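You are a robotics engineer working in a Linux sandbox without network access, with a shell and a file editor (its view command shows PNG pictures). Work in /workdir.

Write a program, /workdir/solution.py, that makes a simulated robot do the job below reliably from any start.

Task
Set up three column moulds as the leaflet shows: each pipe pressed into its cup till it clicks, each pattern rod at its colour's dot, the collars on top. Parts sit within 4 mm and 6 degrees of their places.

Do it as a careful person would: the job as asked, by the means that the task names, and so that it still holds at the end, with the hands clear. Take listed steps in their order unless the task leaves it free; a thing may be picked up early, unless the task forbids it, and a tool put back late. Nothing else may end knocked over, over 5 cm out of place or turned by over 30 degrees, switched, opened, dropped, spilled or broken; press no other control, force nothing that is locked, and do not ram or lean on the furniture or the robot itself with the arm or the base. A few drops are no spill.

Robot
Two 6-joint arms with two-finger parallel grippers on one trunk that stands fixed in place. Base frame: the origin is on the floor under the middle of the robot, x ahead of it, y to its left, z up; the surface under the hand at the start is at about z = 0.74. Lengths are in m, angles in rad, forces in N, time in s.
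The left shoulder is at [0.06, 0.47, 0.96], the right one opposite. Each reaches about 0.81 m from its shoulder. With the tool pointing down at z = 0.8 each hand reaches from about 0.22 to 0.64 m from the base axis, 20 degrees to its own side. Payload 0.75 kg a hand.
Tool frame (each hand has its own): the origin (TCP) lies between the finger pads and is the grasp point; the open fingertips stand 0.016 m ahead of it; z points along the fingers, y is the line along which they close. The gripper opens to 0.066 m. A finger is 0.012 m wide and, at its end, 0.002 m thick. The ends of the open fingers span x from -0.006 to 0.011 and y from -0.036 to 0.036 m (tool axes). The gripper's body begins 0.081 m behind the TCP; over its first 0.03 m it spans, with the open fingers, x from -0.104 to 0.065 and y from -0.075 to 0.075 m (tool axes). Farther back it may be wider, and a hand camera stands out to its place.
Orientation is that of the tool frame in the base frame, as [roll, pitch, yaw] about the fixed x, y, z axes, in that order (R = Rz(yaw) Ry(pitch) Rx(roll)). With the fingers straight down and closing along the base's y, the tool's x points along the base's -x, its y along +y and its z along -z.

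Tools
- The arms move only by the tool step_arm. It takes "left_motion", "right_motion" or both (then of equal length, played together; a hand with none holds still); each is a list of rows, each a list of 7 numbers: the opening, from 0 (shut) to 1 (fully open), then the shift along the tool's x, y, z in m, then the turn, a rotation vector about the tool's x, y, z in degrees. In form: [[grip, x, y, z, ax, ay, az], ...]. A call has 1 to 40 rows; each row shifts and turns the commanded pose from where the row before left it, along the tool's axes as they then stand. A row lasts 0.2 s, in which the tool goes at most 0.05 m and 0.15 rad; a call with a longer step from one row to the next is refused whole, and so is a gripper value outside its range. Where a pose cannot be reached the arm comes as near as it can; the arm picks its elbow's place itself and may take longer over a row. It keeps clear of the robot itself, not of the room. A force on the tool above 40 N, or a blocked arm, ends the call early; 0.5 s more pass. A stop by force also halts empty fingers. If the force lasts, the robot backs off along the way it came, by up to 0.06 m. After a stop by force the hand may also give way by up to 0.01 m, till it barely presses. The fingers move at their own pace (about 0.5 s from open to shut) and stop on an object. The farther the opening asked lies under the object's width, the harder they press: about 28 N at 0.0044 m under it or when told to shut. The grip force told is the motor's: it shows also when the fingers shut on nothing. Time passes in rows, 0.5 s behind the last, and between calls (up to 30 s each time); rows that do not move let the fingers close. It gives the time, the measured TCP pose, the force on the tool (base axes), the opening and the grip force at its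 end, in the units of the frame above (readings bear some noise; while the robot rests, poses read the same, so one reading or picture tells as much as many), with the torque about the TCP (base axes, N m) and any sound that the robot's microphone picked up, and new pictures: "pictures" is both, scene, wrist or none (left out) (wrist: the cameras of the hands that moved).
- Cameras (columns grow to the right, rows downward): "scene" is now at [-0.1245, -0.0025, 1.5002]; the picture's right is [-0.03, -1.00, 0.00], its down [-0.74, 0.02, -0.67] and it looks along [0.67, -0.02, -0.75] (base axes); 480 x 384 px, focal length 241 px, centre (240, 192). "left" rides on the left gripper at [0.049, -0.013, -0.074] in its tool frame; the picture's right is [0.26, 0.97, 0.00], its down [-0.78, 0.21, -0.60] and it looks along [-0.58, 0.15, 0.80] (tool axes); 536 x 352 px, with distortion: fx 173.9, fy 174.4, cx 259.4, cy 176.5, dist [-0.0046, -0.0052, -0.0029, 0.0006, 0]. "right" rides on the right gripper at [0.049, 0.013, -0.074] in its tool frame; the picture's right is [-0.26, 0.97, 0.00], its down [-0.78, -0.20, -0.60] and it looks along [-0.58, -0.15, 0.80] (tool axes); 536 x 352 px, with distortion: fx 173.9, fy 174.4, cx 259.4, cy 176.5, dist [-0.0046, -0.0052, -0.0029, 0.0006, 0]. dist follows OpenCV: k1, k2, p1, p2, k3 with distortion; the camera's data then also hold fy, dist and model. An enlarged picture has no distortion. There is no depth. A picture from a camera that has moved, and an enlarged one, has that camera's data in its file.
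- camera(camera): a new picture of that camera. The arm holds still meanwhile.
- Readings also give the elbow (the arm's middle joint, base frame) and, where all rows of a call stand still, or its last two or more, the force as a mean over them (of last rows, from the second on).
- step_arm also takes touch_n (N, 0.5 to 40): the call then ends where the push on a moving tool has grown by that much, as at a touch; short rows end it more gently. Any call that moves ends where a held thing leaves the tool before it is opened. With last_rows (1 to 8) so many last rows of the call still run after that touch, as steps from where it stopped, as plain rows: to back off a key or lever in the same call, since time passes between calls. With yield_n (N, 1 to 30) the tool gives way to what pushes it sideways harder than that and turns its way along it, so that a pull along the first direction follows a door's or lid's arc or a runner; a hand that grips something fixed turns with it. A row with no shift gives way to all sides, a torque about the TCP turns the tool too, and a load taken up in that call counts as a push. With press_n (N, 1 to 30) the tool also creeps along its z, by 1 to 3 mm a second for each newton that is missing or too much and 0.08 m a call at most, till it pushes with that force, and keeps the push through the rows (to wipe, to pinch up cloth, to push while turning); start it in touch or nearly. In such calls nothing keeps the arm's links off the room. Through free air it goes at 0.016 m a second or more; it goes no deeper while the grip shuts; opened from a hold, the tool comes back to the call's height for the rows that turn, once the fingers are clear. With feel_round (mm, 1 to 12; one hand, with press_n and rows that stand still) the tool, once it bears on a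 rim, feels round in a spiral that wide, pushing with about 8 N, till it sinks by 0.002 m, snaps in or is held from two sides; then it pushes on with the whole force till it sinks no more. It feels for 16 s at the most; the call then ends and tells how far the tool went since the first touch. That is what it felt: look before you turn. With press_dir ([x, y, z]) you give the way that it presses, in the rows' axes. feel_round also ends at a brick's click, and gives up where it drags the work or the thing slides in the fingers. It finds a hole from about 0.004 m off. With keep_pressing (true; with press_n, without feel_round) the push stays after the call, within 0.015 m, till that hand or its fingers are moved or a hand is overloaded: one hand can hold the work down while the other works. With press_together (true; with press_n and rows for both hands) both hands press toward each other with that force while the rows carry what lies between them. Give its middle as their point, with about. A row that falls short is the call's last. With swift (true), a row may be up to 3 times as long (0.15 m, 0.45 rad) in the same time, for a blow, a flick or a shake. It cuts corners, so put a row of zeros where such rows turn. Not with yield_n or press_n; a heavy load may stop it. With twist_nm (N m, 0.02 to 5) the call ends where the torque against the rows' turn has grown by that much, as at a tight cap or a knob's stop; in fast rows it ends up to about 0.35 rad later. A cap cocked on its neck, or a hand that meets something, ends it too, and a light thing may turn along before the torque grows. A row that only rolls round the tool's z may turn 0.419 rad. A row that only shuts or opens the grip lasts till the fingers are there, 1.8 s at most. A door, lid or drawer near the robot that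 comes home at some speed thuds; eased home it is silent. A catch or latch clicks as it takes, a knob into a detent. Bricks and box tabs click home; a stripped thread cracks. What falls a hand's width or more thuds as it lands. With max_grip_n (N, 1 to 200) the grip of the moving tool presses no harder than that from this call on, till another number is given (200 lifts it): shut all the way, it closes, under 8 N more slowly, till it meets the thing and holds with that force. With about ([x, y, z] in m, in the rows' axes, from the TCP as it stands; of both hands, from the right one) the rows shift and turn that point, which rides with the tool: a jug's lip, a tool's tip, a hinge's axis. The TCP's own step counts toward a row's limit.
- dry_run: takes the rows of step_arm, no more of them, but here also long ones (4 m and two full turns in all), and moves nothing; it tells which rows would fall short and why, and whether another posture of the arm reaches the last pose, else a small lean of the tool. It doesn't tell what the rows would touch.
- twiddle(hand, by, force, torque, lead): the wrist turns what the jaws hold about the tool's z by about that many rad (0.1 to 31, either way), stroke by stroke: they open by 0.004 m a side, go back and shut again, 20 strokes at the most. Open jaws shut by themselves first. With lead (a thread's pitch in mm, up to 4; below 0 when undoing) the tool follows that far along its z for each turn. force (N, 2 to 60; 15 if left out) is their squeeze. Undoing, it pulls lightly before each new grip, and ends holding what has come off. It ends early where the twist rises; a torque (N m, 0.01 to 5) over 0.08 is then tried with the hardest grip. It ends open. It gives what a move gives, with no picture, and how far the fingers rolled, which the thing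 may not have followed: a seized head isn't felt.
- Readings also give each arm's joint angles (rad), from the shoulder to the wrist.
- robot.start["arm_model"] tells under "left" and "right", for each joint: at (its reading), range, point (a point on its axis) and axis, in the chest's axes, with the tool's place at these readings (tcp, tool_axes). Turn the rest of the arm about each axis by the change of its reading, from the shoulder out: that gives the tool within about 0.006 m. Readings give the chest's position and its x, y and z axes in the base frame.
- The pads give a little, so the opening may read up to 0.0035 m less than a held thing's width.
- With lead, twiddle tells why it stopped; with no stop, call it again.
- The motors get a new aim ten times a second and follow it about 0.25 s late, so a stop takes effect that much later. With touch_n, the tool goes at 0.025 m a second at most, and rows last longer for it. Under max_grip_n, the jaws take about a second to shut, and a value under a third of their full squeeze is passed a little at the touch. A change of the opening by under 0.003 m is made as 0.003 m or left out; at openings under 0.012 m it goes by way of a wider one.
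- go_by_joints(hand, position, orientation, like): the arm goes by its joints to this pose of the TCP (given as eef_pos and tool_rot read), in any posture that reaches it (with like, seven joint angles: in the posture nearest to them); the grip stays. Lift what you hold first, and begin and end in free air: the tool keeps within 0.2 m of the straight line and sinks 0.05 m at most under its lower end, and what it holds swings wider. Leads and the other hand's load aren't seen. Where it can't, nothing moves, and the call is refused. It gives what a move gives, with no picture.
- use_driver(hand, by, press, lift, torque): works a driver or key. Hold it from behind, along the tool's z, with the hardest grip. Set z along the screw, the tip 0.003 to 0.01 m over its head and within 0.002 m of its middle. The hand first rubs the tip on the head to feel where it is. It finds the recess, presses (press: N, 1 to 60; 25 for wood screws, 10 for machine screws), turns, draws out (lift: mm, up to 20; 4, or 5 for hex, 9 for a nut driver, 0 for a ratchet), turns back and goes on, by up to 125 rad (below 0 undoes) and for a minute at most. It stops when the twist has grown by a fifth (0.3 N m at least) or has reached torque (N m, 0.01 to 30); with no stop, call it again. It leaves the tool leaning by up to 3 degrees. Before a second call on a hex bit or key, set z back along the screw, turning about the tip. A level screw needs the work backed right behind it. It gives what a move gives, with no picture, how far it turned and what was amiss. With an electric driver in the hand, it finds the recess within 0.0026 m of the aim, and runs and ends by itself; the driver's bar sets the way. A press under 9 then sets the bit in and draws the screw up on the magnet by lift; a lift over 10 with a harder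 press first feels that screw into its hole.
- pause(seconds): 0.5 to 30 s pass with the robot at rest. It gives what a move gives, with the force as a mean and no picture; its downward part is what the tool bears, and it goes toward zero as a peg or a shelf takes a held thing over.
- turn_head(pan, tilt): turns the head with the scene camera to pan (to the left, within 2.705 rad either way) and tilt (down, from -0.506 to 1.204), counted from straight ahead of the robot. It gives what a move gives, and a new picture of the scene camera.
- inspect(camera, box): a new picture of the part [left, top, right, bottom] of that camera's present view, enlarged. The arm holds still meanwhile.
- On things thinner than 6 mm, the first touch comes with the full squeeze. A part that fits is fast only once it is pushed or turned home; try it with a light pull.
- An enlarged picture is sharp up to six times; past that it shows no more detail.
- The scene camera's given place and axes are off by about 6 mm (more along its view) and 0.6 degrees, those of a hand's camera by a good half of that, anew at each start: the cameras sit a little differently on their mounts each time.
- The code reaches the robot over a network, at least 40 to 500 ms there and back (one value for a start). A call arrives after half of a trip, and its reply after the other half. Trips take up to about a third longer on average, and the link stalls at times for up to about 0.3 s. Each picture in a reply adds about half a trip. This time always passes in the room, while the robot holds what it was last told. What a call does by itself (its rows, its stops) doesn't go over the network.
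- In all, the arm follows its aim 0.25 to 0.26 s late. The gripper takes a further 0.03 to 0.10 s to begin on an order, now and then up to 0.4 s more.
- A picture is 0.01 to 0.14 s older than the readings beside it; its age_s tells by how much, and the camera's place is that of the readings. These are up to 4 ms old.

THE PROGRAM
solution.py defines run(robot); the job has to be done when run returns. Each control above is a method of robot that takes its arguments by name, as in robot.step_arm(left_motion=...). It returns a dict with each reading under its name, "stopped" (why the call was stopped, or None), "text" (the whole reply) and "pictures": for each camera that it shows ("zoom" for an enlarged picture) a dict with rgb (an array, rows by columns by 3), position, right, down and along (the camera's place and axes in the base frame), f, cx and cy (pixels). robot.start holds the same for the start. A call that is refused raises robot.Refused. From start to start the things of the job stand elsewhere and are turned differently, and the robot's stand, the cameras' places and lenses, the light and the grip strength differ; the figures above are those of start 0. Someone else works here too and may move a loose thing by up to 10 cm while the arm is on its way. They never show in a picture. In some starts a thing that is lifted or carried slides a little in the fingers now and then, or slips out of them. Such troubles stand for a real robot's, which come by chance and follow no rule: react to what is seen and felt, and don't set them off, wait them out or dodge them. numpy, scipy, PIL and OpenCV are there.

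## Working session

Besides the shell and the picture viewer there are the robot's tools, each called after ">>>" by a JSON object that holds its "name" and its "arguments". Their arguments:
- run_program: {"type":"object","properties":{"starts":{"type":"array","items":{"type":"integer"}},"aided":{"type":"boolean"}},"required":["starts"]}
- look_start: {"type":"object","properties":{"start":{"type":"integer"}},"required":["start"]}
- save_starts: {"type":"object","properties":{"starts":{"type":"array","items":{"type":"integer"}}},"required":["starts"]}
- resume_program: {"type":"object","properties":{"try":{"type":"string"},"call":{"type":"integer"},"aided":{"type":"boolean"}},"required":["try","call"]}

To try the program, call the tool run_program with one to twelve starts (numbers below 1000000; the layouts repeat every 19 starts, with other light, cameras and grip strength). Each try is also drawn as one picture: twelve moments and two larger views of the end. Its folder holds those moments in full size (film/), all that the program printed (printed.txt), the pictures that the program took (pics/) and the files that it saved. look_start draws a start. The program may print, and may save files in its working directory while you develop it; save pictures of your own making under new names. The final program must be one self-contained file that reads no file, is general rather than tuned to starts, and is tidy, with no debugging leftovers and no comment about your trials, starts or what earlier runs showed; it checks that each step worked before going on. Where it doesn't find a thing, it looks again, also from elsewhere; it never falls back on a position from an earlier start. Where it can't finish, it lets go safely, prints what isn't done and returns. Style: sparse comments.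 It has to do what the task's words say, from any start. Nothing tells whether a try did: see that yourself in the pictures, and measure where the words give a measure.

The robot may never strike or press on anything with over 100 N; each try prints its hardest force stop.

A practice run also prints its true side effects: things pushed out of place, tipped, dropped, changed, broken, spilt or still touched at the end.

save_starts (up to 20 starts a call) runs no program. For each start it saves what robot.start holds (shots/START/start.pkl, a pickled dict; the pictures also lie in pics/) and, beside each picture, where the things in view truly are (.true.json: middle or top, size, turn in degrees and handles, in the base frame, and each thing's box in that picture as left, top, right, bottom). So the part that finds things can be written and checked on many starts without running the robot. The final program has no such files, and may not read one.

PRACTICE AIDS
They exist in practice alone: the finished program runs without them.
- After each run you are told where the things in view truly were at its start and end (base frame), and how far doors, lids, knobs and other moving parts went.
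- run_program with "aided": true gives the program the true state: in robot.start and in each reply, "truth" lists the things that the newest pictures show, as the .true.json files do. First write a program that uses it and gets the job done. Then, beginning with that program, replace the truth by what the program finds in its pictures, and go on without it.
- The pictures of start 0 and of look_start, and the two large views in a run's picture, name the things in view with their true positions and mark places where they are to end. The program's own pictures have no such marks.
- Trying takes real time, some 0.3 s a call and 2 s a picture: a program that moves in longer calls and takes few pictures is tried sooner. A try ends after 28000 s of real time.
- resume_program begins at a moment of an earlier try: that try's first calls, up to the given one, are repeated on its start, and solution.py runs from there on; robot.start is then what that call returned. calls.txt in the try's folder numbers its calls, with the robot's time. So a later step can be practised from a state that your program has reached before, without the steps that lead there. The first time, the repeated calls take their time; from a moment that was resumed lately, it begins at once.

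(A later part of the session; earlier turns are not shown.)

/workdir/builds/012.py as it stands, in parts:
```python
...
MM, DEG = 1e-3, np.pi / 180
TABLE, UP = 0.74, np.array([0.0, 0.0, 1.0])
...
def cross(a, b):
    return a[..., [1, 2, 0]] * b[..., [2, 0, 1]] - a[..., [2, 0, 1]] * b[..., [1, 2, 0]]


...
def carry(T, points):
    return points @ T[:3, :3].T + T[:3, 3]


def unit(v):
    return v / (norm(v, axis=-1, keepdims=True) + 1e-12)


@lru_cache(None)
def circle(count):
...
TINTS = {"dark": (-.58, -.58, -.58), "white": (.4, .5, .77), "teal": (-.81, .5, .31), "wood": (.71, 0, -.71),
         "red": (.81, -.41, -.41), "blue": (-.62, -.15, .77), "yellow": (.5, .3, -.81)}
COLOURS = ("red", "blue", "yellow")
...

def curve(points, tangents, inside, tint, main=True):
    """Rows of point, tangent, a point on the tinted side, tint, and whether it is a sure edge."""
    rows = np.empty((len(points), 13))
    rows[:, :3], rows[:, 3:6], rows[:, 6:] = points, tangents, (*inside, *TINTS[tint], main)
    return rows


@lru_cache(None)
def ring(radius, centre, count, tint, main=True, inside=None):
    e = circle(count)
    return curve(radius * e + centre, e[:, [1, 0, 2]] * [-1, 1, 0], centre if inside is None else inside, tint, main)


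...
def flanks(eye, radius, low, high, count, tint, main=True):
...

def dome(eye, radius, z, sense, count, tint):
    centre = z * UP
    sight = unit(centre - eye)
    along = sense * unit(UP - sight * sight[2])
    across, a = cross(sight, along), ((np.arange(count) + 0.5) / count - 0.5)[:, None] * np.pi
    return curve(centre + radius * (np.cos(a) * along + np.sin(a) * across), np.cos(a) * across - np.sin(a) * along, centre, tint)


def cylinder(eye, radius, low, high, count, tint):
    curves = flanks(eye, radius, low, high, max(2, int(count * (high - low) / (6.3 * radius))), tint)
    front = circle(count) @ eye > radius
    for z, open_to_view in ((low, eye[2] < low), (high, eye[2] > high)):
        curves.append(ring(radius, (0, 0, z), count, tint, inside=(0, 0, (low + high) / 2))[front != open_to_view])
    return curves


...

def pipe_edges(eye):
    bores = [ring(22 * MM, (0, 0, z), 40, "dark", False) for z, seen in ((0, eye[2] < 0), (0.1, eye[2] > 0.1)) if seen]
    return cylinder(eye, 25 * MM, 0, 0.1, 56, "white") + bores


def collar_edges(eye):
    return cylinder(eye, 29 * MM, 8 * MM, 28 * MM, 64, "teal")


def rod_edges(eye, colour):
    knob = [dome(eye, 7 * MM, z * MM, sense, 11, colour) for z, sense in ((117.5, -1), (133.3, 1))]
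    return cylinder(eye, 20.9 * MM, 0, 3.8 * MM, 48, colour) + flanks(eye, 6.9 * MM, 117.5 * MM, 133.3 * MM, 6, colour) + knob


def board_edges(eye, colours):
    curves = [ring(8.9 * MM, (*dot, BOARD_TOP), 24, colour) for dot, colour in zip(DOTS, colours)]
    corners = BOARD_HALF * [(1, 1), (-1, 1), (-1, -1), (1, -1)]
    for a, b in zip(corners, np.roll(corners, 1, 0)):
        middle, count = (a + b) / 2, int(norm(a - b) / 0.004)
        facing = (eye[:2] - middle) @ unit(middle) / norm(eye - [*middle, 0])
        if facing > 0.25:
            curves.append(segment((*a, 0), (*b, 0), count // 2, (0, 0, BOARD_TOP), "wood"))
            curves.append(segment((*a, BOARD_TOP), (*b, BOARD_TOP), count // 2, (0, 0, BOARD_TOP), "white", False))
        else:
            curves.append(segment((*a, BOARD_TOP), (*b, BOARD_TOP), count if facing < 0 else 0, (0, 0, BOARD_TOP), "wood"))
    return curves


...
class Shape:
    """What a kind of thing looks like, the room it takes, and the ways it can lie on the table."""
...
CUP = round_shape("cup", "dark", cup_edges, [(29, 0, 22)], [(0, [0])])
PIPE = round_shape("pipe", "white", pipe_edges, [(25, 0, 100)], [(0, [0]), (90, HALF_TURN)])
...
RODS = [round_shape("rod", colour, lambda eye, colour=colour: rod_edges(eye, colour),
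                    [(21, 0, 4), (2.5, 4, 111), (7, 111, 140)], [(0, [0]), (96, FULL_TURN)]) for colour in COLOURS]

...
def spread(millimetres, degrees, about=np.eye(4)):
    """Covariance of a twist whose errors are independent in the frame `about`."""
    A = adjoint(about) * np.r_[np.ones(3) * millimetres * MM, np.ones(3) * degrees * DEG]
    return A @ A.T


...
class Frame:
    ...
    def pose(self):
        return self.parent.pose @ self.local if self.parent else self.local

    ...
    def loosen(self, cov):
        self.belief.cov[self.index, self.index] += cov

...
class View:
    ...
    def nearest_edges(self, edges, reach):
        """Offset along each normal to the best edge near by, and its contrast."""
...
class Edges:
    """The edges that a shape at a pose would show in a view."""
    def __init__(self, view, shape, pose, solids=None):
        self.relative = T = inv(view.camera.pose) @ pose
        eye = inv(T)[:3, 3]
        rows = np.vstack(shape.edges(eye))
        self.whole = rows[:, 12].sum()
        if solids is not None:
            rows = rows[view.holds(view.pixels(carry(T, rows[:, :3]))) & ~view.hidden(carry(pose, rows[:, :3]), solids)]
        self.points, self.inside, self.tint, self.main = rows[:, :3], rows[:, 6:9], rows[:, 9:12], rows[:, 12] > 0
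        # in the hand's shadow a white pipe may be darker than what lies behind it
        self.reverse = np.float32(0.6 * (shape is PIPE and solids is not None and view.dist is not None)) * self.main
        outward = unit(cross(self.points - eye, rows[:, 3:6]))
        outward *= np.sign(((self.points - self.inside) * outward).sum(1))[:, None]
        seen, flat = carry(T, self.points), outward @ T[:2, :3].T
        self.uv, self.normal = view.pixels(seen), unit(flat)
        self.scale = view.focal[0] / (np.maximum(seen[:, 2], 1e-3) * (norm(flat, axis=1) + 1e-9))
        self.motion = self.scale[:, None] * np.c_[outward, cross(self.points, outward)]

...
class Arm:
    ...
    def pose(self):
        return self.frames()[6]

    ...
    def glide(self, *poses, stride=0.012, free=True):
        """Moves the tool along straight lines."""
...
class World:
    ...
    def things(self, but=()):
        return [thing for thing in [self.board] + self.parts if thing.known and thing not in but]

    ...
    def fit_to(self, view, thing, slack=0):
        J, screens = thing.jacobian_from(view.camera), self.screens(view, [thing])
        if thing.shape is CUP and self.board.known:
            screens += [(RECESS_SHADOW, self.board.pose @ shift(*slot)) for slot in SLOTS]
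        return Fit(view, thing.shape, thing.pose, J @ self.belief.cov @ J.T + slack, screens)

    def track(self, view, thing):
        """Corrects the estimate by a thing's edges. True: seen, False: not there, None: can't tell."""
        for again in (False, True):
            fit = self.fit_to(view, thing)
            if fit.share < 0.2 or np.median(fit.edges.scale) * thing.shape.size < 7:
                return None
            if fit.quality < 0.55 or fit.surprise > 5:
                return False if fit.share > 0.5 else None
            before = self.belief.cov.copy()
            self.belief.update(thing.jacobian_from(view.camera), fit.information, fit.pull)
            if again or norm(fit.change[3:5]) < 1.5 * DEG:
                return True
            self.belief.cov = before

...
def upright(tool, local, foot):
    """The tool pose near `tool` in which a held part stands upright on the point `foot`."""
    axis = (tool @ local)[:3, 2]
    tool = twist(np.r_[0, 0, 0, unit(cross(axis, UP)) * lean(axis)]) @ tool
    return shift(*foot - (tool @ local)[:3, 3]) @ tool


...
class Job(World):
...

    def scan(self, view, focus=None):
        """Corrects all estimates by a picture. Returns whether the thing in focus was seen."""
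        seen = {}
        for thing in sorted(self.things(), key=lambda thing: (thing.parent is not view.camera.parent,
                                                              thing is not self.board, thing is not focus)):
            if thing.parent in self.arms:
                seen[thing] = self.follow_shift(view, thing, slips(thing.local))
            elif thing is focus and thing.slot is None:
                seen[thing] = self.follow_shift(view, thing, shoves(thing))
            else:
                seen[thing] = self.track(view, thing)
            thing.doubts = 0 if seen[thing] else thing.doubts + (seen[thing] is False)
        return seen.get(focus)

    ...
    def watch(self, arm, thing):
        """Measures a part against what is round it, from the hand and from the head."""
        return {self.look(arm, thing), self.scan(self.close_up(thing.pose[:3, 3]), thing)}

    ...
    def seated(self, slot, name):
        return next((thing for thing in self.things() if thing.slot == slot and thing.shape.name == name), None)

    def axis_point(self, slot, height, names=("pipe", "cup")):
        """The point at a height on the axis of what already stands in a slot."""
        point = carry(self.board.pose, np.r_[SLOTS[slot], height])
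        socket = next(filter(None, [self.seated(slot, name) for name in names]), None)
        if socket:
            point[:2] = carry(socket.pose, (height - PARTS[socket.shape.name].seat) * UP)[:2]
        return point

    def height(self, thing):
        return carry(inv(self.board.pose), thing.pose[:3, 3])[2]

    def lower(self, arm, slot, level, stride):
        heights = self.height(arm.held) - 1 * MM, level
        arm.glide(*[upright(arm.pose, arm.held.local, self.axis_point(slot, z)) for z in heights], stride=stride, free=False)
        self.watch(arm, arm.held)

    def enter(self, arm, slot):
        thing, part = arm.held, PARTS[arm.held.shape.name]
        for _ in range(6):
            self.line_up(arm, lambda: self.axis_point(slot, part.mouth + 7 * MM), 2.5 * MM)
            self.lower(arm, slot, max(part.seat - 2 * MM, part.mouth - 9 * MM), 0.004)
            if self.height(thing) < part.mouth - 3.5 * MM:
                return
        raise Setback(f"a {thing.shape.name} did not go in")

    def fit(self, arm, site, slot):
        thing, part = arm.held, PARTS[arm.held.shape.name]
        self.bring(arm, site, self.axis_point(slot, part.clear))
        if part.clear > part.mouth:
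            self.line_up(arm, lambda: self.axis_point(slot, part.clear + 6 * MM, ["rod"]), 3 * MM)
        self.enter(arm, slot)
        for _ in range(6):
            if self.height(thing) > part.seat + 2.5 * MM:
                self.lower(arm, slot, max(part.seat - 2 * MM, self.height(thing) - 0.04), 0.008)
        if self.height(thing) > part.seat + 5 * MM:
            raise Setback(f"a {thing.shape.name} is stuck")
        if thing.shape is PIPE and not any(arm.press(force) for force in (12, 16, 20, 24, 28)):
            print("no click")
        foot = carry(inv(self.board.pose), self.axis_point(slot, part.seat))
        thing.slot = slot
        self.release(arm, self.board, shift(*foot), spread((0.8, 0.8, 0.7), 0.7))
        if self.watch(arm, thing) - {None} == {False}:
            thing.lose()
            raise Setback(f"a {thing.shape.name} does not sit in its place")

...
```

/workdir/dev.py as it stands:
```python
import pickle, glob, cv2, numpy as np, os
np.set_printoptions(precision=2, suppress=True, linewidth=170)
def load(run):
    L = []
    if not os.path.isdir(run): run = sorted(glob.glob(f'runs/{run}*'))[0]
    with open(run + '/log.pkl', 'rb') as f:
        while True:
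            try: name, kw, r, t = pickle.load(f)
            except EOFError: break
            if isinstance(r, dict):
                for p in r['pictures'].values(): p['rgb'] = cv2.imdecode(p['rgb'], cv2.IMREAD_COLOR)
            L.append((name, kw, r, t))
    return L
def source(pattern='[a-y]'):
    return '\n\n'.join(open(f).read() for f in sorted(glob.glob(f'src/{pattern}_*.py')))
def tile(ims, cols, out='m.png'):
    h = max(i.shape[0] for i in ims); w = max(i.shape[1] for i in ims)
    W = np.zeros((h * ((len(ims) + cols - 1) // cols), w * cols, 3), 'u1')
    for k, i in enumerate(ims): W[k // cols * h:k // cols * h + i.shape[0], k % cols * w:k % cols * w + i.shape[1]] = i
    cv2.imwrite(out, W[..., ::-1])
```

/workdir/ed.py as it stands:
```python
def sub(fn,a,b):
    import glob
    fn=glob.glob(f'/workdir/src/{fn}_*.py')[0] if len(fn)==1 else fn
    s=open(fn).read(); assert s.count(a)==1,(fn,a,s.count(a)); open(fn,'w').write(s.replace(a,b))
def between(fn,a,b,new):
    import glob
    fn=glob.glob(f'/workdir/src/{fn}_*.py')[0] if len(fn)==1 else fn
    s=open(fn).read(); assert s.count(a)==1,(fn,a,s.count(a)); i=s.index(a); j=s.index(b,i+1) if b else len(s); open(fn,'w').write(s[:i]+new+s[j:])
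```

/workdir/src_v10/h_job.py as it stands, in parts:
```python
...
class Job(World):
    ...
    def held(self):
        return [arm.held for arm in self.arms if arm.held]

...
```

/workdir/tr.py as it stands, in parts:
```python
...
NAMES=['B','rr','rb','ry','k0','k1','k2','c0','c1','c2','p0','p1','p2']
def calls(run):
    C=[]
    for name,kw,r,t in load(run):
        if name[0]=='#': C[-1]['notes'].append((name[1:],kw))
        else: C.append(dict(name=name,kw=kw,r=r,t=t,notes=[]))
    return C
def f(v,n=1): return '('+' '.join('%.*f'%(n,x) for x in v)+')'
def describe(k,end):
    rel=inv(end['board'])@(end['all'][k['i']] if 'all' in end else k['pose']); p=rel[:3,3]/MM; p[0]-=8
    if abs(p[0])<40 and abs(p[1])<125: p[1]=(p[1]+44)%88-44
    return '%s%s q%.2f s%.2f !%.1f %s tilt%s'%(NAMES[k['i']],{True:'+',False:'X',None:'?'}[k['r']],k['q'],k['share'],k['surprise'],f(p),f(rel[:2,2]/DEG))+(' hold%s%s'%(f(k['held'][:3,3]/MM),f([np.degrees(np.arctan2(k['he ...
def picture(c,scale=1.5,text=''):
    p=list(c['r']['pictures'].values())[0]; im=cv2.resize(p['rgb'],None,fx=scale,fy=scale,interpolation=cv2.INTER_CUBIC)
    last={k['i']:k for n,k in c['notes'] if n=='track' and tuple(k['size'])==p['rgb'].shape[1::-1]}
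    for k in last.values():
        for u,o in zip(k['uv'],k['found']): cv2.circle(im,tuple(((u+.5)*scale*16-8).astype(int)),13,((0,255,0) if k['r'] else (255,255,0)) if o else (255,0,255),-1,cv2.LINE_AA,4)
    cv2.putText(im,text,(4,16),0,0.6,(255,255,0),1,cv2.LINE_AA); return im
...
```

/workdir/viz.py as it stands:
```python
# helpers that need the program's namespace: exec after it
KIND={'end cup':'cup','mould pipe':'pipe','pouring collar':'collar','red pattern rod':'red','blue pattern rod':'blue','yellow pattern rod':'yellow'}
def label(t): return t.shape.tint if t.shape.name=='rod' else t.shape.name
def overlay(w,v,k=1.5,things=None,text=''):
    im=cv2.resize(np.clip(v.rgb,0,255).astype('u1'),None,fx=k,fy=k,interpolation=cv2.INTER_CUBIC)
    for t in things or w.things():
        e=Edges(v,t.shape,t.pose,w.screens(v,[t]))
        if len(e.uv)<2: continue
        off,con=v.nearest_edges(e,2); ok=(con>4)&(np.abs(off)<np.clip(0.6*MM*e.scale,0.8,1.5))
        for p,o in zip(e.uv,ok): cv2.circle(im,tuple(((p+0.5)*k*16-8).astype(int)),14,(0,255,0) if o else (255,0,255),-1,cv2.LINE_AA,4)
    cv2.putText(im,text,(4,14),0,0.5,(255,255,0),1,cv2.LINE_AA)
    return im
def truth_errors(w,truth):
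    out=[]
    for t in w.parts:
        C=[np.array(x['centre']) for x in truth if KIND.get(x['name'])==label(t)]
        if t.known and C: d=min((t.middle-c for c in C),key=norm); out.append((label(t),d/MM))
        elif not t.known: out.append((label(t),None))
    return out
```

```bash
cd /workdir; export OMP_NUM_THREADS=1; python3 rep.py 012; python3 rep.py 012_start7 012_start11 -e | grep " r[rby]:"; python3 - <<'E'
from tr import *
for run in ('012_start7','012_start10'):
    C=calls(run)
    for n in range(len(C)-1,0,-1):
        T=C[n]['r'].get('truth') or []; T=T['things'] if isinstance(T,dict) else T
        T=[t for t in T if 'red pat' in t['name']]
        if T: print(run,n,len(C),T[0]['centre'],T[0]['tilt']); break
E
```

```text
== 012_start10 399
press 12! | 12 16! | 12 16 20! |  picks 13
== 012_start11 561
press 12 16! | 12 16! | 12 16! |  picks 17
== 012_start12 470
press 12 16! | 12 16! | 12 16! |  picks 16
== 012_start13 422
press 12 16! | 12 16! | 12 16! |  picks 14
== 012_start5 429
press 12 16! | 12 16! | 12 16! |  picks 15
== 012_start7 486
press 12 16 20! | 12 16! | 12 16! |  picks 16
== 012_start8 482
press 12 16 20! | 12 16! | 12 16! |  picks 16
== 012_start9 463
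240 STOP in row 5 (right hand): the held thing left the tool; rb  tcp(0.627 -0.200 1.016) -> [0.637, -0.331, 0.754] tilt 96
press 12 16! | 12 16! | 12 16! |  picks 16
 261 rr: B2.9@137 g2.4@122 D1.5@108? D4.8@70? D1.3@31? D9.8@23? D5.9@23? D5.0@23? D6.4@23? B2.3@143 g2.0@118 g2.4@119 g3.9@129 g2.8@119 D1.9@106? D4.5@66? D2.9@18?
 347 rb: B2.9@136 g0.7@123 D0.6@109? D0.4@68? D1.3@26? D1.7@16?
 379 ry: B2.9@142 g2.0@117 g1.7@122 D2.1@109? D1.7@68? D1.0@27? D2.3@16?
 260 rr: B4.6@137 g3.7@123 g2.1@123 D1.8@106? D1.6@63? D5.7@25? D8.2@23? D7.4@23? D7.9@23? D7.1@23? B1.1@139 g0.9@122 D0.7@108? D1.3@65? D2.1@26? D7.4@24? D5.5@24? D7.1@24? D8.7@25? B2.2@145 g1.8@123 D1.3@106? D1.1@63? D5.7@25? D7.3@23? D6.6@21? D4.1@21? D4.3@21?
 406 rb: B2.0@137 g0.6@122 D0.9@107? D1.1@64? D0.9@22? D3.3@17?
 438 ry: B1.4@142 g2.0@118 g2.6@122 D2.5@111? D0.8@70? D1.7@27? D3.3@17?
012_start7 485 486 [0.517, -0.083, 0.827] 0
012_start10 398 399 [0.519, -0.231, 0.827] 0
```

```bash
cd /workdir; export OMP_NUM_THREADS=1; python3 - <<'E'
from tr import *
from importlib import import_module
C=calls('012_start11')
for n in list(range(266,290))+list(range(380,396)):
    c=C[n]; r=c['r']; T=r.get('truth') or []; T=T['things'] if isinstance(T,dict) else T
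    s=''
    if c['name']=='step_arm':
        k=[k for m,k in c['notes'] if m=='follow']
        h='left' if 'left_motion' in c['kw'] else 'right'
        s='%s F%s'%(h,f(r[h+'_contact_force'],0))
        if k: s+=' move%s miss%s'%(f((k[0]['Twant']-k[0]['T0'])[:3,3]/MM),f((k[0]['T']-k[0]['Twant'])[:3,3]/MM))
    elif c['name']=='camera':
        K=[k for m,k in c['notes'] if m=='track' and k['held'] is not None]
        s=str([(t['name'][:3],t['centre'],t['tilt']) for t in T if 'red' in t['name'] or ('pipe' in t['name'] and abs(t['centre'][1]+.082)<.02)])+(describe(K[-1],K[-1]) if K else '')
    if s: print(n,s)
tile([picture(C[n],1.2,str(n)) for n in (270,273,274,276,285,286)],3)
E
```

```text
266 right F(2 2 -0) move(-1.1 2.7 0.8) miss(0.5 -1.6 -0.4)
267 []rr+ q0.97 s0.78 !0.3 (0.7 -2.2 123.1) tilt(0.3 0.2) hold(45.7 -0.3 125.9)(-19.8 0.2)
269 right F(5 3 1) move(-0.4 1.5 -16.1) miss(0.9 0.4 -0.7)
270 []rr? q1.00 s0.17 !0.3 (2.0 0.5 106.7) tilt(-0.1 -0.1) hold(45.6 -0.2 126.0)(-19.7 0.2)
272 right F(1 -0 1) move(-0.8 -0.3 -40.1) miss(1.1 -0.2 -3.3)
273 []rr? q1.00 s0.17 !0.4 (1.9 -0.8 63.0) tilt(0.0 0.2) hold(45.5 -0.2 126.0)(-19.7 0.2)
275 right F(1 1 0) move(-0.7 -0.6 -40.1) miss(-0.8 1.4 -3.7)
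276 []rr? q1.00 s0.19 !0.4 (-0.4 0.5 19.6) tilt(0.2 0.2) hold(45.5 -0.2 126.0)(-19.7 0.2)
278 right F(1 -1 11) move(-3.4 -1.6 -10.5) miss(4.0 1.8 7.6)
279 []rr? q1.00 s0.19 !0.6 (7.2 3.4 21.9) tilt(-1.1 -0.8) hold(45.6 -0.3 126.0)(-19.7 0.2)
281 right F(-0 0 11) move(-3.9 -2.0 -8.3) miss(3.5 1.7 8.3)
282 []rr? q1.00 s0.17 !0.4 (6.4 3.5 22.8) tilt(-1.0 -0.9) hold(45.6 -0.3 126.0)(-19.7 0.2)
284 right F(1 -0 11) move(-3.5 -1.7 -8.8) miss(4.1 2.2 9.0)
285 []rr? q1.00 s0.17 !0.8 (7.3 4.6 23.5) tilt(-1.1 -1.1) hold(45.6 -0.3 126.0)(-19.7 0.2)
287 right F(-2 -0 9) move(-2.9 -2.8 -8.6) miss(3.3 2.3 8.5)
288 []rr? q1.00 s0.17 !0.4 (5.7 3.9 22.8) tilt(-0.7 -0.8) hold(45.6 -0.3 126.0)(-19.7 0.2)
380 []rr? q0.93 s0.17 !0.6 (5.7 3.3 22.2) tilt(-1.0 -0.9) hold(46.5 0.6 127.6)(-19.8 -0.2)
382 right F(1 0 7) move(-3.4 -0.5 -6.5) miss(1.3 0.4 6.3)
383 []rr? q1.00 s0.17 !0.3 (3.6 1.2 20.7) tilt(-0.6 -0.4) hold(46.5 0.6 127.6)(-19.8 -0.2)
385 right F(-1 0 7) move(-0.9 -1.0 -6.5) miss(0.6 1.1 5.7)
386 []rr? q1.00 s0.17 !0.0 (2.6 2.0 20.2) tilt(-0.4 -0.5) hold(46.5 0.6 127.6)(-19.8 -0.2)
388 right F(2 1 1)
389 []
390 right F(0 -0 -2) move(-1.4 -0.1 60.8) miss(0.1 -1.2 4.4)
391 []
393 right F(-5 -1 -1) move(107.6 -201.0 -21.0) miss(-0.2 -4.7 -1.4)
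394 []
395 right F(5 1 1) move(2.5 4.6 -23.6) miss(1.2 0.0 3.9)
```

View /workdir/m.png

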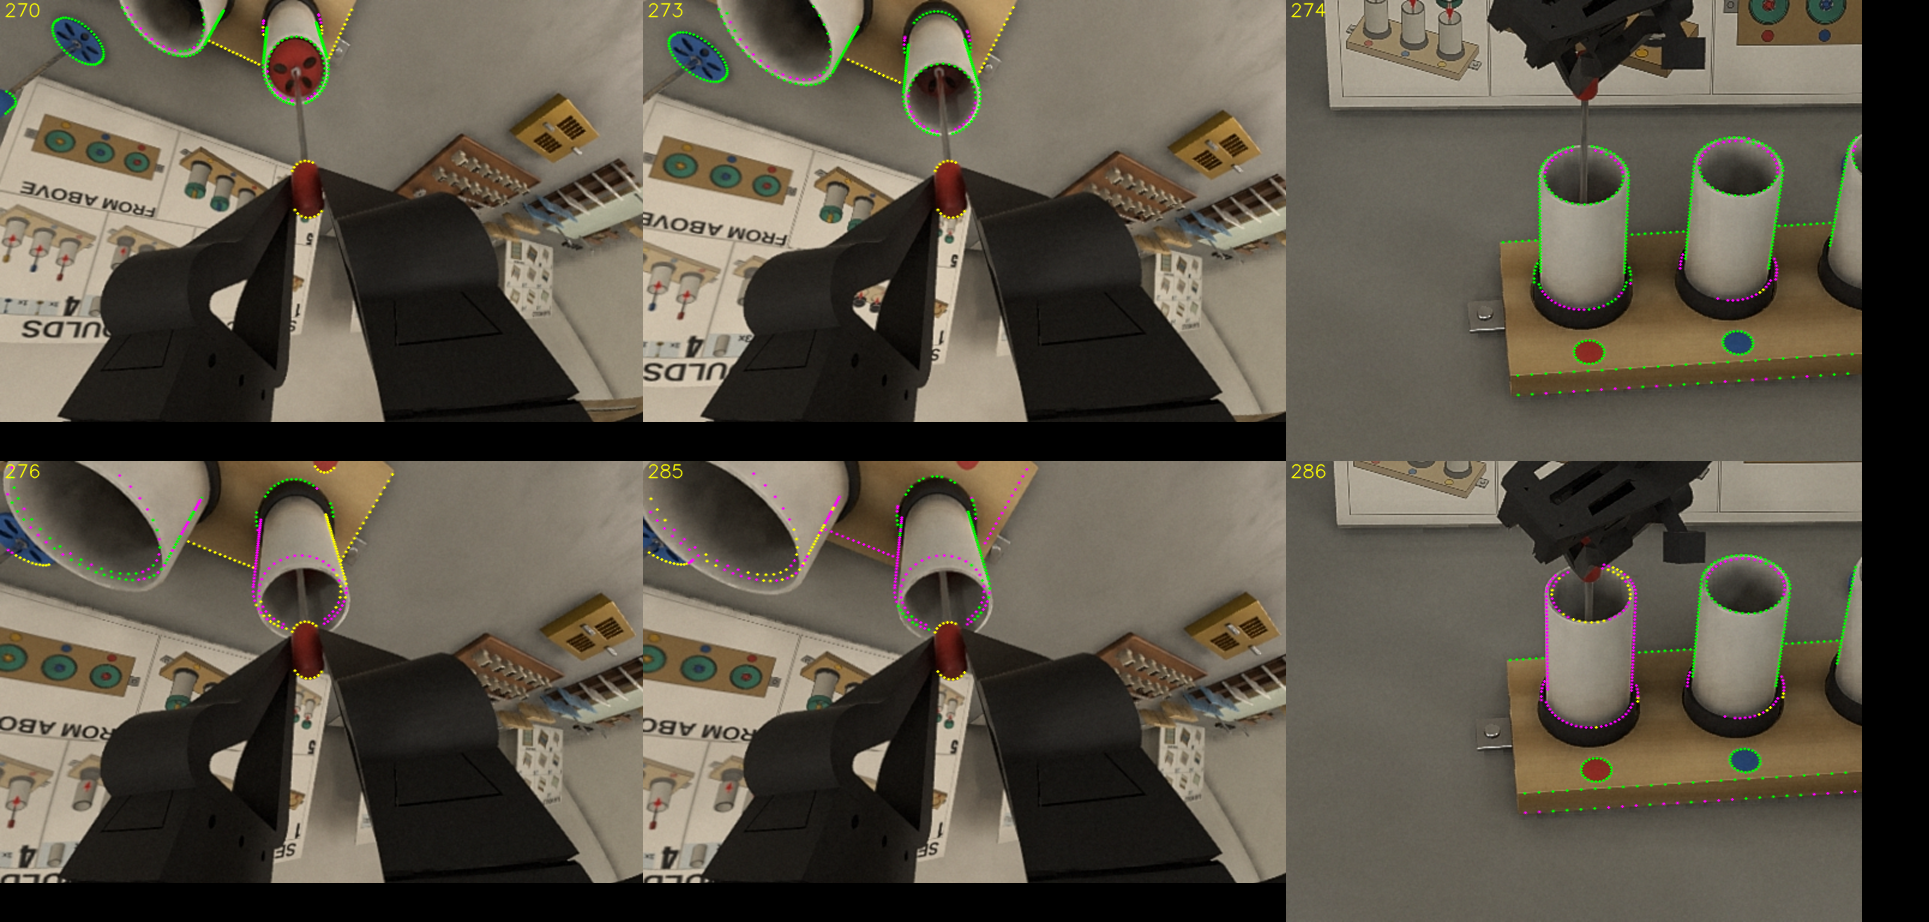

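```bash
cd /workdir; export OMP_NUM_THREADS=1; cat > t_trk.py <<'E'
from tr import *
C=calls(sys.argv[1])
for n in range(int(sys.argv[2]),int(sys.argv[3])+1):
    K=[k for m,k in C[n]['notes'] if m=='track' and k['share']>0.12]
    if K: print(n,C[n]['name'][0],' '.join('%s%s q%.2f s%.2f !%.1f c%s;'%(NAMES[k['i']],{True:'+',False:'X',None:'?'}[k['r']],k['q'],k['share'],k['surprise'],f((inv(k['board'])@k['cam'])[:3,3]/MM) if k['r'] else '') for k in K))
E
python3 t_trk.py 012_start11 273 283; python3 t_trk.py 012_start7 270 281
```

```text
273 c rr? q1.00 s0.17 !0.4 c; B? q1.00 s0.14 !0.4 c; rb+ q1.00 s0.60 !0.9 c(-55.3 52.9 252.5); c1+ q0.69 s0.29 !0.7 c(-54.8 52.6 252.0); p0+ q1.00 s0.42 !0.5 c(-54.7 52.5 252.2); p2+ q1.00 s0.70 !0.5 c(-54.8 52.5 252.3);
274 i B+ q0.90 s0.49 !0.1 c(-633.6 156.3 751.8); c1+ q0.56 s0.35 !0.2 c(-633.6 156.3 751.8); c2? q0.08 s0.24 !0.1 c; p0+ q0.99 s0.67 !0.1 c(-633.6 156.3 751.8); p1+ q1.00 s0.26 !0.2 c(-633.6 156.3 751.8); p2+ q1.00 s0.64 !0.1 c(-633.6 156.3 751.8);
276 c rr? q1.00 s0.19 !0.4 c; B? q1.00 s0.20 !0.9 c; rb? q0.83 s0.14 !0.4 c; c1+ q0.91 s0.25 !4.2 c(-53.1 53.0 213.6); p0+ q0.57 s0.43 !2.2 c(-52.9 52.9 212.5); p2X q0.45 s0.66 !2.9 c;
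277 i B+ q0.88 s0.49 !0.1 c(-633.6 156.3 751.8); c1? q0.17 s0.34 !0.2 c; c2? q0.20 s0.24 !0.1 c; p0+ q1.00 s0.67 !0.1 c(-633.6 156.3 751.7); p1+ q1.00 s0.23 !0.2 c(-633.6 156.3 751.7); p2+ q0.68 s0.62 !0.6 c(-633.6 156.3 751.7);
279 c rr? q1.00 s0.19 !0.6 c; B? q1.00 s0.17 !5.6 c; c1+ q0.75 s0.30 !1.1 c(-52.9 53.3 209.5); p0+ q0.63 s0.40 !1.7 c(-53.0 53.0 209.6); p2X q0.26 s0.67 !1.7 c;
280 i B+ q0.82 s0.49 !0.1 c(-633.6 156.3 751.7); c1? q0.42 s0.35 !0.2 c; c2? q0.12 s0.24 !0.1 c; p0+ q1.00 s0.67 !0.1 c(-633.6 156.3 751.7); p1+ q1.00 s0.23 !0.1 c(-633.6 156.3 751.7); p2+ q0.95 s0.59 !0.3 c(-633.6 156.3 751.7);
282 c rr? q1.00 s0.17 !0.4 c; rb? q0.67 s0.17 !5.0 c; c1+ q0.79 s0.30 !0.8 c(-53.2 53.0 210.2); p0+ q0.56 s0.41 !0.9 c(-53.2 52.8 210.2); p2X q0.24 s0.67 !2.3 c;
283 i B+ q0.89 s0.49 !0.1 c(-633.6 156.3 751.7); c1? q0.25 s0.35 !0.2 c; c2? q0.12 s0.24 !0.1 c; p0+ q1.00 s0.67 !0.1 c(-633.6 156.3 751.7); p1+ q1.00 s0.23 !0.1 c(-633.6 156.3 751.7); p2+ q0.72 s0.59 !0.5 c(-633.6 156.3 751.6);
271 c rr? q1.00 s0.17 !0.2 c; c0+ q0.84 s0.21 !3.6 c(-48.5 45.8 254.8); p0+ q0.62 s0.38 !0.8 c(-48.5 45.8 254.5); p2X q0.44 s0.69 !4.5 c;
272 i B+ q0.90 s0.47 !0.1 c(-632.4 165.7 756.7); c0+ q0.58 s0.35 !0.2 c(-632.4 165.7 756.7); c1? q0.50 s0.25 !0.2 c; p0+ q1.00 s0.67 !0.1 c(-632.4 165.7 756.7); p2+ q1.00 s0.66 !0.2 c(-632.4 165.7 756.6);
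274 c rr? q1.00 s0.17 !0.2 c; B? q1.00 s0.17 !3.1 c; c0+ q0.89 s0.29 !1.4 c(-50.1 46.1 215.5); p0? q0.45 s0.42 !1.6 c; p2+ q0.85 s0.65 !4.3 c(-51.0 45.7 216.0);
275 i B+ q0.87 s0.47 !0.1 c(-632.4 165.7 756.7); c0? q0.39 s0.35 !0.2 c; c1? q0.46 s0.25 !0.2 c; c2? q0.54 s0.13 !0.0 c; p0+ q1.00 s0.67 !0.1 c(-632.4 165.7 756.7); p2+ q0.61 s0.61 !0.5 c(-632.4 165.7 756.7);
277 c rr? q1.00 s0.17 !0.3 c; B? q0.97 s0.14 !4.5 c; c0+ q0.88 s0.27 !1.5 c(-46.9 47.5 206.7); p0+ q0.56 s0.38 !1.0 c(-46.9 47.3 206.7); p2X q0.49 s0.67 !2.8 c;
278 i B+ q0.90 s0.46 !0.1 c(-632.4 165.7 756.6); c0? q0.44 s0.35 !0.1 c; c1? q0.46 s0.25 !0.2 c; p0+ q1.00 s0.67 !0.1 c(-632.3 165.7 756.6); p2+ q0.92 s0.60 !0.4 c(-632.3 165.7 756.6);
280 c rr? q0.93 s0.17 !0.2 c; B? q0.44 s0.13 !5.8 c; c0+ q0.76 s0.31 !0.4 c(-48.7 46.3 207.2); p0? q0.45 s0.39 !0.3 c; p2+ q0.88 s0.64 !4.6 c(-49.3 45.9 206.8);
281 i B+ q0.86 s0.47 !0.1 c(-632.3 165.7 756.7); c0? q0.42 s0.35 !0.1 c; c1? q0.46 s0.25 !0.2 c; p0+ q1.00 s0.61 !0.1 c(-632.3 165.7 756.7); p2+ q0.88 s0.60 !0.3 c(-632.3 165.7 756.6);
```

```bash
cd /workdir; export OMP_NUM_THREADS=1; python3 - <<'E'
from ed import *
between('b','def curve(','@lru_cache','''def curve(points, tangents, inside, tint, main=True):
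    """Rows of point, tangent, a point on the tinted side, tint, whether it is a sure edge, and the worth of a reversed one."""
    rows = np.empty((len(points), 14))
    rows[:, :3], rows[:, 3:6], rows[:, 6:] = points, tangents, (*inside, *TINTS[tint], main, 0)
    return rows


''')
between('b','def pipe_edges','def collar_edges','''def pipe_edges(eye):
    outline, bores = np.vstack(cylinder(eye, 25 * MM, 0, 0.1, 56, "white")), []
    # in the hand's shadow the white wall may be darker than what lies behind it
    outline[:, 13] = 0.6
    for z, open_to_view in ((0, eye[2] < 0), (0.1, eye[2] > 0.1)):
        if open_to_view:
            outline[outline[:, 2] == z, 13] = 0
            bores.append(ring(22 * MM, (0, 0, z), 40, "dark", False))
    return [outline] + bores


''')
sub('d','''        # in the hand's shadow a white pipe may be darker than what lies behind it
        self.reverse = np.float32(0.6 * (shape is PIPE and solids is not None and view.dist is not None)) * self.main
''','''        self.reverse = rows[:, 13].astype(np.float32) * (solids is not None and view.dist is not None)
''')
sub('b','''dome(eye, 7 * MM, z * MM, sense, 11, colour)''','''dome(eye, 7 * MM, z * MM, sense, 16, colour)''')
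sub('f','''            if fit.quality < 0.55 or fit.surprise > 5:
''','''            if fit.quality < 0.55 or fit.surprise > 5 or fit.share < 0.45 and (fit.quality < 0.7 or fit.surprise > 3.5):
''')
between('h','    def scan(self, view','            if thing.parent in self.arms:','''    def scan(self, view, focus=None):
        """Corrects all estimates by a picture, the clearest evidence first. Returns whether the thing in focus was seen."""
        pipes = [thing.pose[:3, 3] for thing in self.things() if thing.shape is PIPE]
        fits = {thing: self.fit_to(view, thing) for thing in self.things()
                if thing.shape is not CUP or all(norm(foot - thing.pose[:3, 3]) > 0.023 for foot in pipes)}
        seen = {}
        for thing in sorted(fits, key=lambda thing: -fits[thing].share * fits[thing].quality ** 2):
            if fits[thing].share < 0.1 and thing is not focus:
                continue
''')
between('h','    def lower(self','    def enter(','''    def unsettle(self, slot):
        """What stands in a slot has play in it, and leans with what touches it."""
        socket = self.seated(slot, "pipe") or self.seated(slot, "cup")
        if socket:
            socket.loosen(spread((0.4, 0.4, 0), (0.6, 0.6, 0)))

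    def lower(self, arm, slot, level, stride):
        """Lets the held part down on a slot's axis. Returns how far it sank."""
        before = self.height(arm.held)
        arm.glide(*[upright(arm.pose, arm.held.local, self.axis_point(slot, z)) for z in (before - 1 * MM, level)],
                  stride=stride, free=False)
        self.unsettle(slot)
        self.watch(arm, arm.held)
        return before - self.height(arm.held)

''')
sub('h','''        for _ in range(6):
            if self.height(thing) > part.seat + 2.5 * MM:
                self.lower(arm, slot, max(part.seat - 2 * MM, self.height(thing) - 0.04), 0.008)
        if self.height(thing) > part.seat + 5 * MM:
''','''        while self.height(thing) > part.seat + 3 * MM:
            if self.lower(arm, slot, max(part.seat - 1 * MM, self.height(thing) - 0.04), 0.008) < 1.5 * MM:
                break
        if self.height(thing) > part.seat + min(0.6 * (part.mouth - part.seat), 0.01):
''')
sub('h','''        thing.slot = slot
''','''        self.unsettle(slot)
        thing.slot = slot
''')
E
python3 tr.py 012_start9 238 285 | cut -c1-190 | grep -v go_by;  python3 tr.py 012_start9 p 252 256 259
```

```text
238 r rows4 op12.7 F(3 1 -1) pick>glide move(0.0 -0.1 25.2) miss(0.3 -0.9 1.4)
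239    c  | rb+ q0.98 s0.65 !0.6 (123.4 -210.3 28.0) tilt(-0.7 0.7) hold(64.6 -0.7 117.1)(-29.8 0.3)
240 r rows13 op0.0 F(-3 -1 -0) STOP stopped in row 5 (right hand): the held thing left the tool;
242 r rows3 op0.0 F(-2 -0 -0)
244 r rows18 op0.0 F(2 -1 1) hunt>park move(-357.0 -404.5 31.5) miss(-0.4 -0.5 -1.4)
250    i B+ | 
251 r rows15 op35.9 F(-5 -1 -0) pick>travel move(357.9 209.6 -216.1) miss(-0.8 -0.1 -0.2)
252    c  | rb+ q0.82 s0.57 !0.9 (122.6 -242.0 21.1) tilt(-2.1 -56.9)
253 r rows4 op35.9 F(-4 0 0) reach>glide move(3.6 -1.9 -26.7) miss(0.6 -0.8 -0.1)
254    c  | 
255 r rows5 op35.9 F(-5 -0 1) reach>glide move(4.2 0.3 -45.4) miss(-0.6 -0.7 -1.9)
256    c  | 
257 r rows3 op12.5 F(-6 -1 1)
258 r rows4 op12.5 F(4 -0 -2) pick>glide move(0.0 -0.1 25.1) miss(-1.3 0.3 -3.2)
259    c  | rb+ q0.75 s0.23 !0.8 (122.3 -242.5 42.7) tilt(-2.2 -57.0) hold(122.7 0.2 56.4)(-70.1 -0.1)
260 r rows40 op12.7 F(4 6 1)
261 r rows4 op12.7 F(1 1 1) bring>travel move(-126.2 380.2 232.8) miss(-1.9 2.1 -8.1)
262    c  | rb+ q0.75 s0.23 !0.9 (-0.3 0.6 130.6) tilt(-0.2 0.5) hold(122.1 0.4 57.8)(-69.7 -0.2)
263    i B+ | c2+ q0.65 s0.25 !0.1 (0.5 0.5 10.7) tilt(0.2 0.1)
264 r rows2 op12.7 F(2 6 -0) line_up>glide move(1.7 -1.8 -7.1) miss(0.4 -0.3 0.3)
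265    c  | rb+ q0.75 s0.23 !0.6 (2.5 0.3 125.3) tilt(-0.5 -0.2) hold(121.6 0.6 58.8)(-69.3 -0.3)
266    i B+ | c2+ q0.68 s0.25 !0.1 (0.5 0.5 10.7) tilt(0.2 0.1)
267 r rows7 op12.7 F(0 2 1) lower>glide move(-0.4 0.0 -17.8) miss(0.4 -0.1 -0.5)
268    c  | rb+ q0.75 s0.23 !0.3 (0.8 0.1 107.4) tilt(0.1 0.0) hold(121.4 0.5 59.1)(-69.2 -0.3)
269    i B+ | 
270 r rows8 op12.7 F(0 1 0) lower>glide move(-0.1 -0.5 -40.3) miss(0.6 0.6 0.6)
271    c  | rb+ q0.80 s0.23 !0.4 (2.7 -1.0 65.4) tilt(-0.3 0.5) hold(121.3 0.6 59.8)(-68.9 -0.3)
272    i B? | p2? q1.00 s0.13 !0.1 (0.2 -0.3 15.4) tilt(-0.0 0.1)
273 r rows8 op12.7 F(0 -0 0) lower>glide move(-1.4 -0.3 -39.8) miss(0.4 -0.2 -1.7)
274    c  | rb+ q0.75 s0.23 !0.3 (1.0 -0.4 24.5) tilt(-0.1 0.3) hold(121.1 0.6 60.2)(-68.7 -0.3)
275    i  | rr+ q1.00 s0.24 !0.1 (-126.6 -88.9 -0.6) tilt(-0.0 0.0)
276 r rows4 op12.7 F(-2 -3 5) lower>glide move(-0.2 -0.3 -10.0) miss(-1.2 2.3 2.1)
277    c  | rb+ q0.75 s0.23 !0.3 (1.4 0.5 16.5) tilt(-0.5 0.2) hold(120.9 0.5 60.6)(-68.5 -0.3)
278    i B? | rr+ q1.00 s0.22 !0.1 (-126.6 -88.9 -0.6) tilt(-0.0 0.0)
279 r rows3 op35.7 F(-1 -2 1)
280    c  | rb+ q0.85 s0.40 !0.8 (0.9 -0.1 16.5) tilt(0.4 0.1)
281 r rows7 op35.7 F(1 0 -1) release>glide move(0.0 0.3 48.5) miss(0.6 1.0 1.0)
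282    c  | rb+ q1.00 s0.40 !0.7 (0.7 0.0 16.3) tilt(0.1 0.2)
283    i B? | rr+ q0.95 s0.45 !0.1 (-126.6 -88.9 -0.6) tilt(-0.0 0.0)
284 r rows27 op35.7 F(3 -0 0) travel>park move(-236.8 -591.1 107.6) miss(1.1 0.4 0.5)
285 l rows29 op36.3 F(-3 3 -0) pick>travel move(119.0 -700.6 -114.7) miss(-0.0 -1.8 -5.0)
```

View /workdir/m.png

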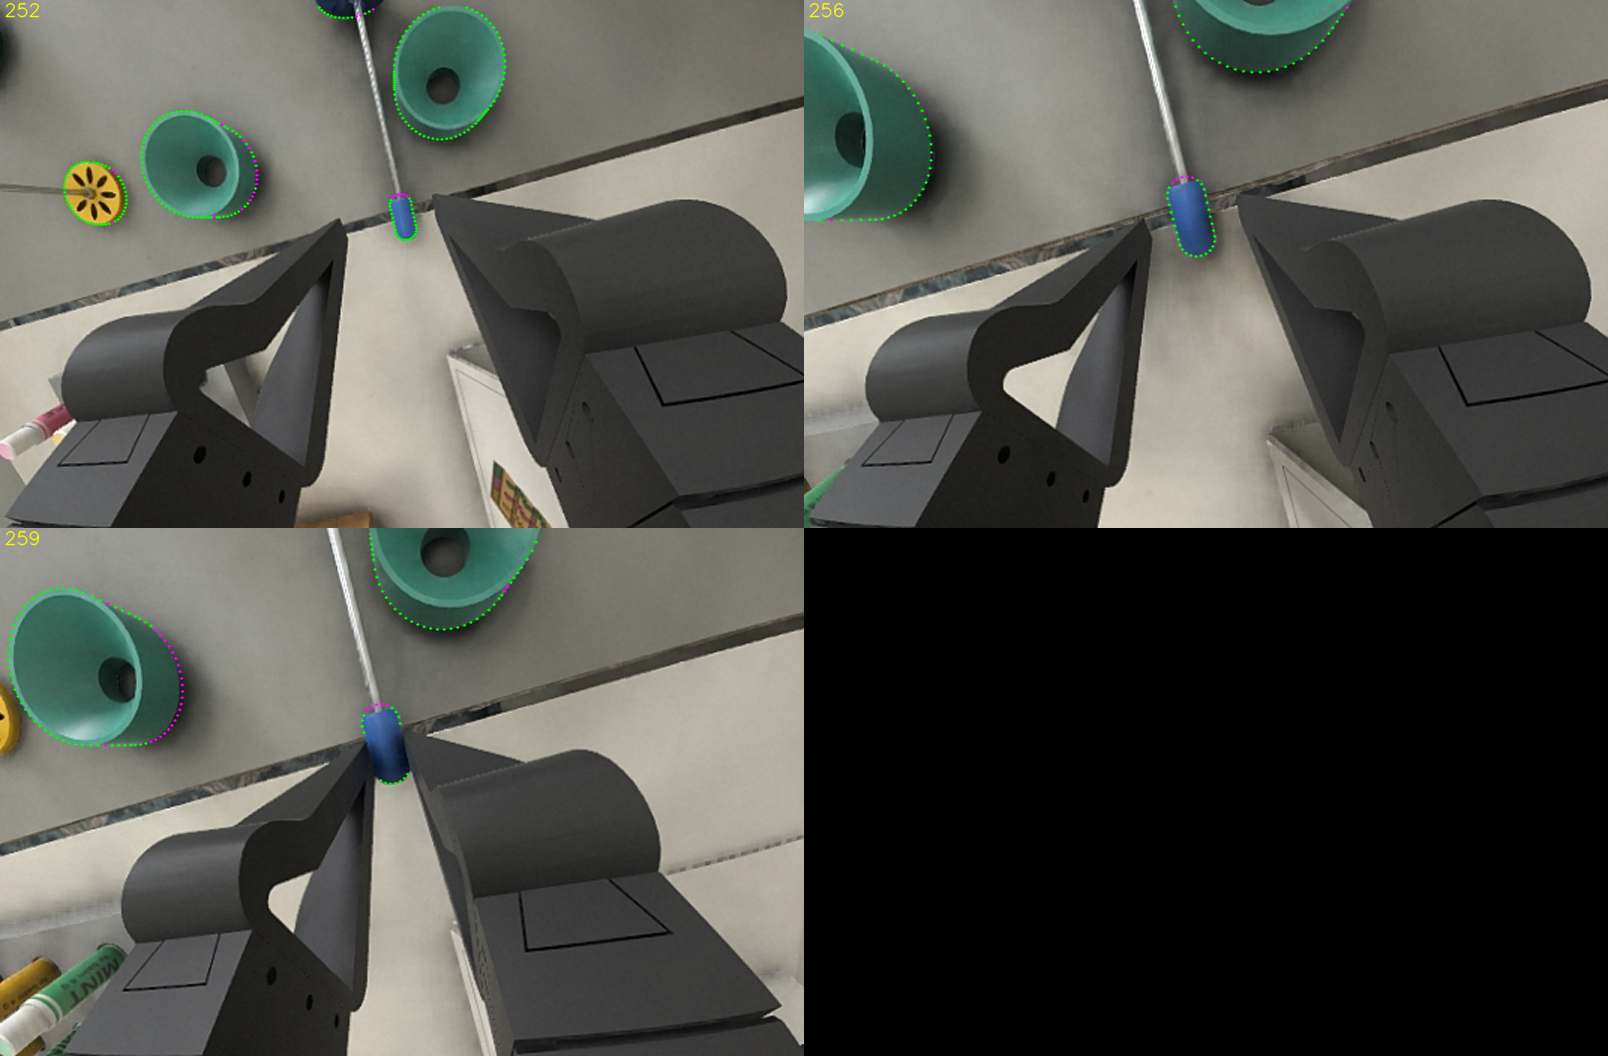

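```bash
cd /workdir; export OMP_NUM_THREADS=1; cat > t.py <<'E'
from tr import *
exec(source('[a-e]'))
R=[];S=[]
for run in ('012_start9','012_start5','012_start11','012_start13','011_start2','011_start4'):
  C=calls(run)
  for n,c in enumerate(C):
    if c['name']!='camera': continue
    for m,k in c['notes']:
        if m=='track' and 1<=k['i']<=3 and k['r'] and k['share']>0.6 and k['slot'] is None and norm(k['cam'][:3,3]-carry(k['pose'],.13*UP))<0.16:
            class Cam: pose=k['cam']
            v=View(list(c['r']['pictures'].values())[0],Cam); out=[]
            sh=Shape('k','red',lambda eye:cylinder(eye,6.9*MM,115*MM,133*MM,24,COLOURS[k['i']-1])[2:3],[],np.eye(3),[])
            e=Edges(v,sh,k['pose']); off,con=v.nearest_edges(e,4)
            a=np.arccos(np.clip(unit(e.points*[1,1,0])@unit(inv(e.relative)[:3,3]*[1,1,0]),-1,1)); R+=list(zip(a/DEG,off/e.scale/MM))
            def shaft(eye):
                r=np.vstack(flanks(eye,2.5*MM,20*MM,105*MM,12,'white',False)); r[:,13]=1; return [r]
            e=Edges(v,Shape('k','red',shaft,[],np.eye(3),[]),k['pose'],[])
            if len(e.uv)==24:
                off,con=v.nearest_edges(e,2); d=(off/e.scale/MM).reshape(2,12); S.append([np.median(d[0]+d[1])/2,np.median(d[0]-d[1])/2,np.median(con)])
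R=np.array(R); print([np.median(R[(R[:,0]>a)&(R[:,0]<a+15),1]).round(2) for a in range(0,90,15)]); print(len(S)); print(np.percentile(S,[5,25,50,75,95],axis=0).T)
E
python3 t.py
```

```text
[np.float64(0.16), np.float64(0.04), np.float64(-0.1), np.float64(-0.23), np.float64(-0.28), np.float64(-0.28)]
164
[[-0.89 -0.74 -0.62 -0.51 -0.22]
 [-0.4  -0.13 -0.04  0.04  0.17]
 [11.57 17.12 22.15 28.18 35.86]]
```

```bash
cd /workdir; export OMP_NUM_THREADS=1; python3 - <<'E'
from ed import *
between('b','def dome(','def cylinder(','''def dome(eye, radius, z, count, tint):
    centre = z * UP
    sight = unit(centre - eye)
    along = unit(UP - sight * sight[2])
    across, a = cross(sight, along), ((np.arange(count) + 0.5) / count - 0.5)[:, None] * np.pi
    return curve(centre + radius * (np.cos(a) * along + np.sin(a) * across), np.cos(a) * across - np.sin(a) * along, centre, tint)


''')
between('b','def rod_edges','def board_edges','''def rod_edges(eye, colour):
    shaft = np.vstack([np.zeros((0, 14))] + flanks(eye, 1.9 * MM, 25 * MM, 108 * MM, 10, "white", False))
    shaft[:, 13] = 1
    knob = cylinder(eye, 6.8 * MM, 115 * MM, 133.3 * MM, 28, colour)[:-1] + [dome(eye, 7 * MM, 133.3 * MM, 16, colour)]
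    return cylinder(eye, 20.9 * MM, 0, 3.8 * MM, 48, colour) + [shaft] + knob


''')
sub('b','(2.5, 4, 111), (7, 111, 140)','(2, 4, 115), (7, 115, 140)')
sub('d',''' * (solids is not None and view.dist is not None)''',''' * (solids is not None)''')
E
cat t_survey.py
```

```text
from dev import *
import sys,time,types
exec(source('[a-f]')); exec(open('viz.py').read())
R=[f'runs/007_start{s}' for s in range(10)]+[f'runs/008_start{s}' for s in range(10,19)]
def mosaic(P,f):
    lo=np.min([-np.array([p['cx'],p['cy']])*f/p['f'] for p in P],0); hi=np.max([(np.array([480,384])-[p['cx'],p['cy']])*f/p['f'] for p in P],0)
    size=tuple((hi-lo).astype(int)); out=np.zeros(size[::-1]+(3,),'u1')
    for p in P:
        k=f/p['f']; M=np.array([[k,0,(0.5-p['cx'])*k-lo[0]-0.5],[0,k,(0.5-p['cy'])*k-lo[1]-0.5]])
        cv2.warpAffine(p['rgb'],M,size,out,cv2.INTER_CUBIC,cv2.BORDER_TRANSPARENT)
    return dict(P[0],rgb=out,f=f,cx=-lo[0],cy=-lo[1])
def setup(s):
    L=[l for l in load(R[s]) if l[0]!='go_by_joints']
    w=World(types.SimpleNamespace(start=L[0][2]))
    for a in w.arms: a.take_readings(L[2][2])
    w.head.local=camera_pose(L[2][2]['pictures']['scene'])
    Z=[l[2]['pictures']['zoom'] for l in L[3:7]]
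    return w,View(mosaic(Z,Z[2]['f']),w.eye),L
if __name__=='__main__':
  ims=[]
  for s in map(int,sys.argv[1:]):
    w,v,L=setup(s); t0=time.time(); w.search(v); truth=L[2][2]['truth']+L[0][2]['truth']
    E=truth_errors(w,truth); print(s,'f',int(v.focal[0]),'t%.1f'%(time.time()-t0),'board',w.board.pose[:2,3]/MM,'missing',[n for n,d in E if d is None],'max err %.1f'%max(norm(d) for n,d in E if d is not None),end=' | ')
    ims.append(overlay(w,v,1))
    for l in L[7:9]:
        for a in w.arms:
            a.take_readings(l[2]); hv=View(l[2]['pictures'][a.name],a.camera); m=w.check_mount(hv,a)
            res=[w.track(hv,t) for t in w.things()]; print(int(m),''.join({True:'+',False:'X',None:'.'}[r] for r in res),end=' ')
            if len(sys.argv)==2: ims.append(overlay(w,hv,1.4))
    D=np.array([d for n,d in truth_errors(w,truth) if d is not None]); print('| mean',D.mean(0)[:2],'sd',D.std(0)[:2])
  tile(ims,2 if len(sys.argv)==2 else 3)
```

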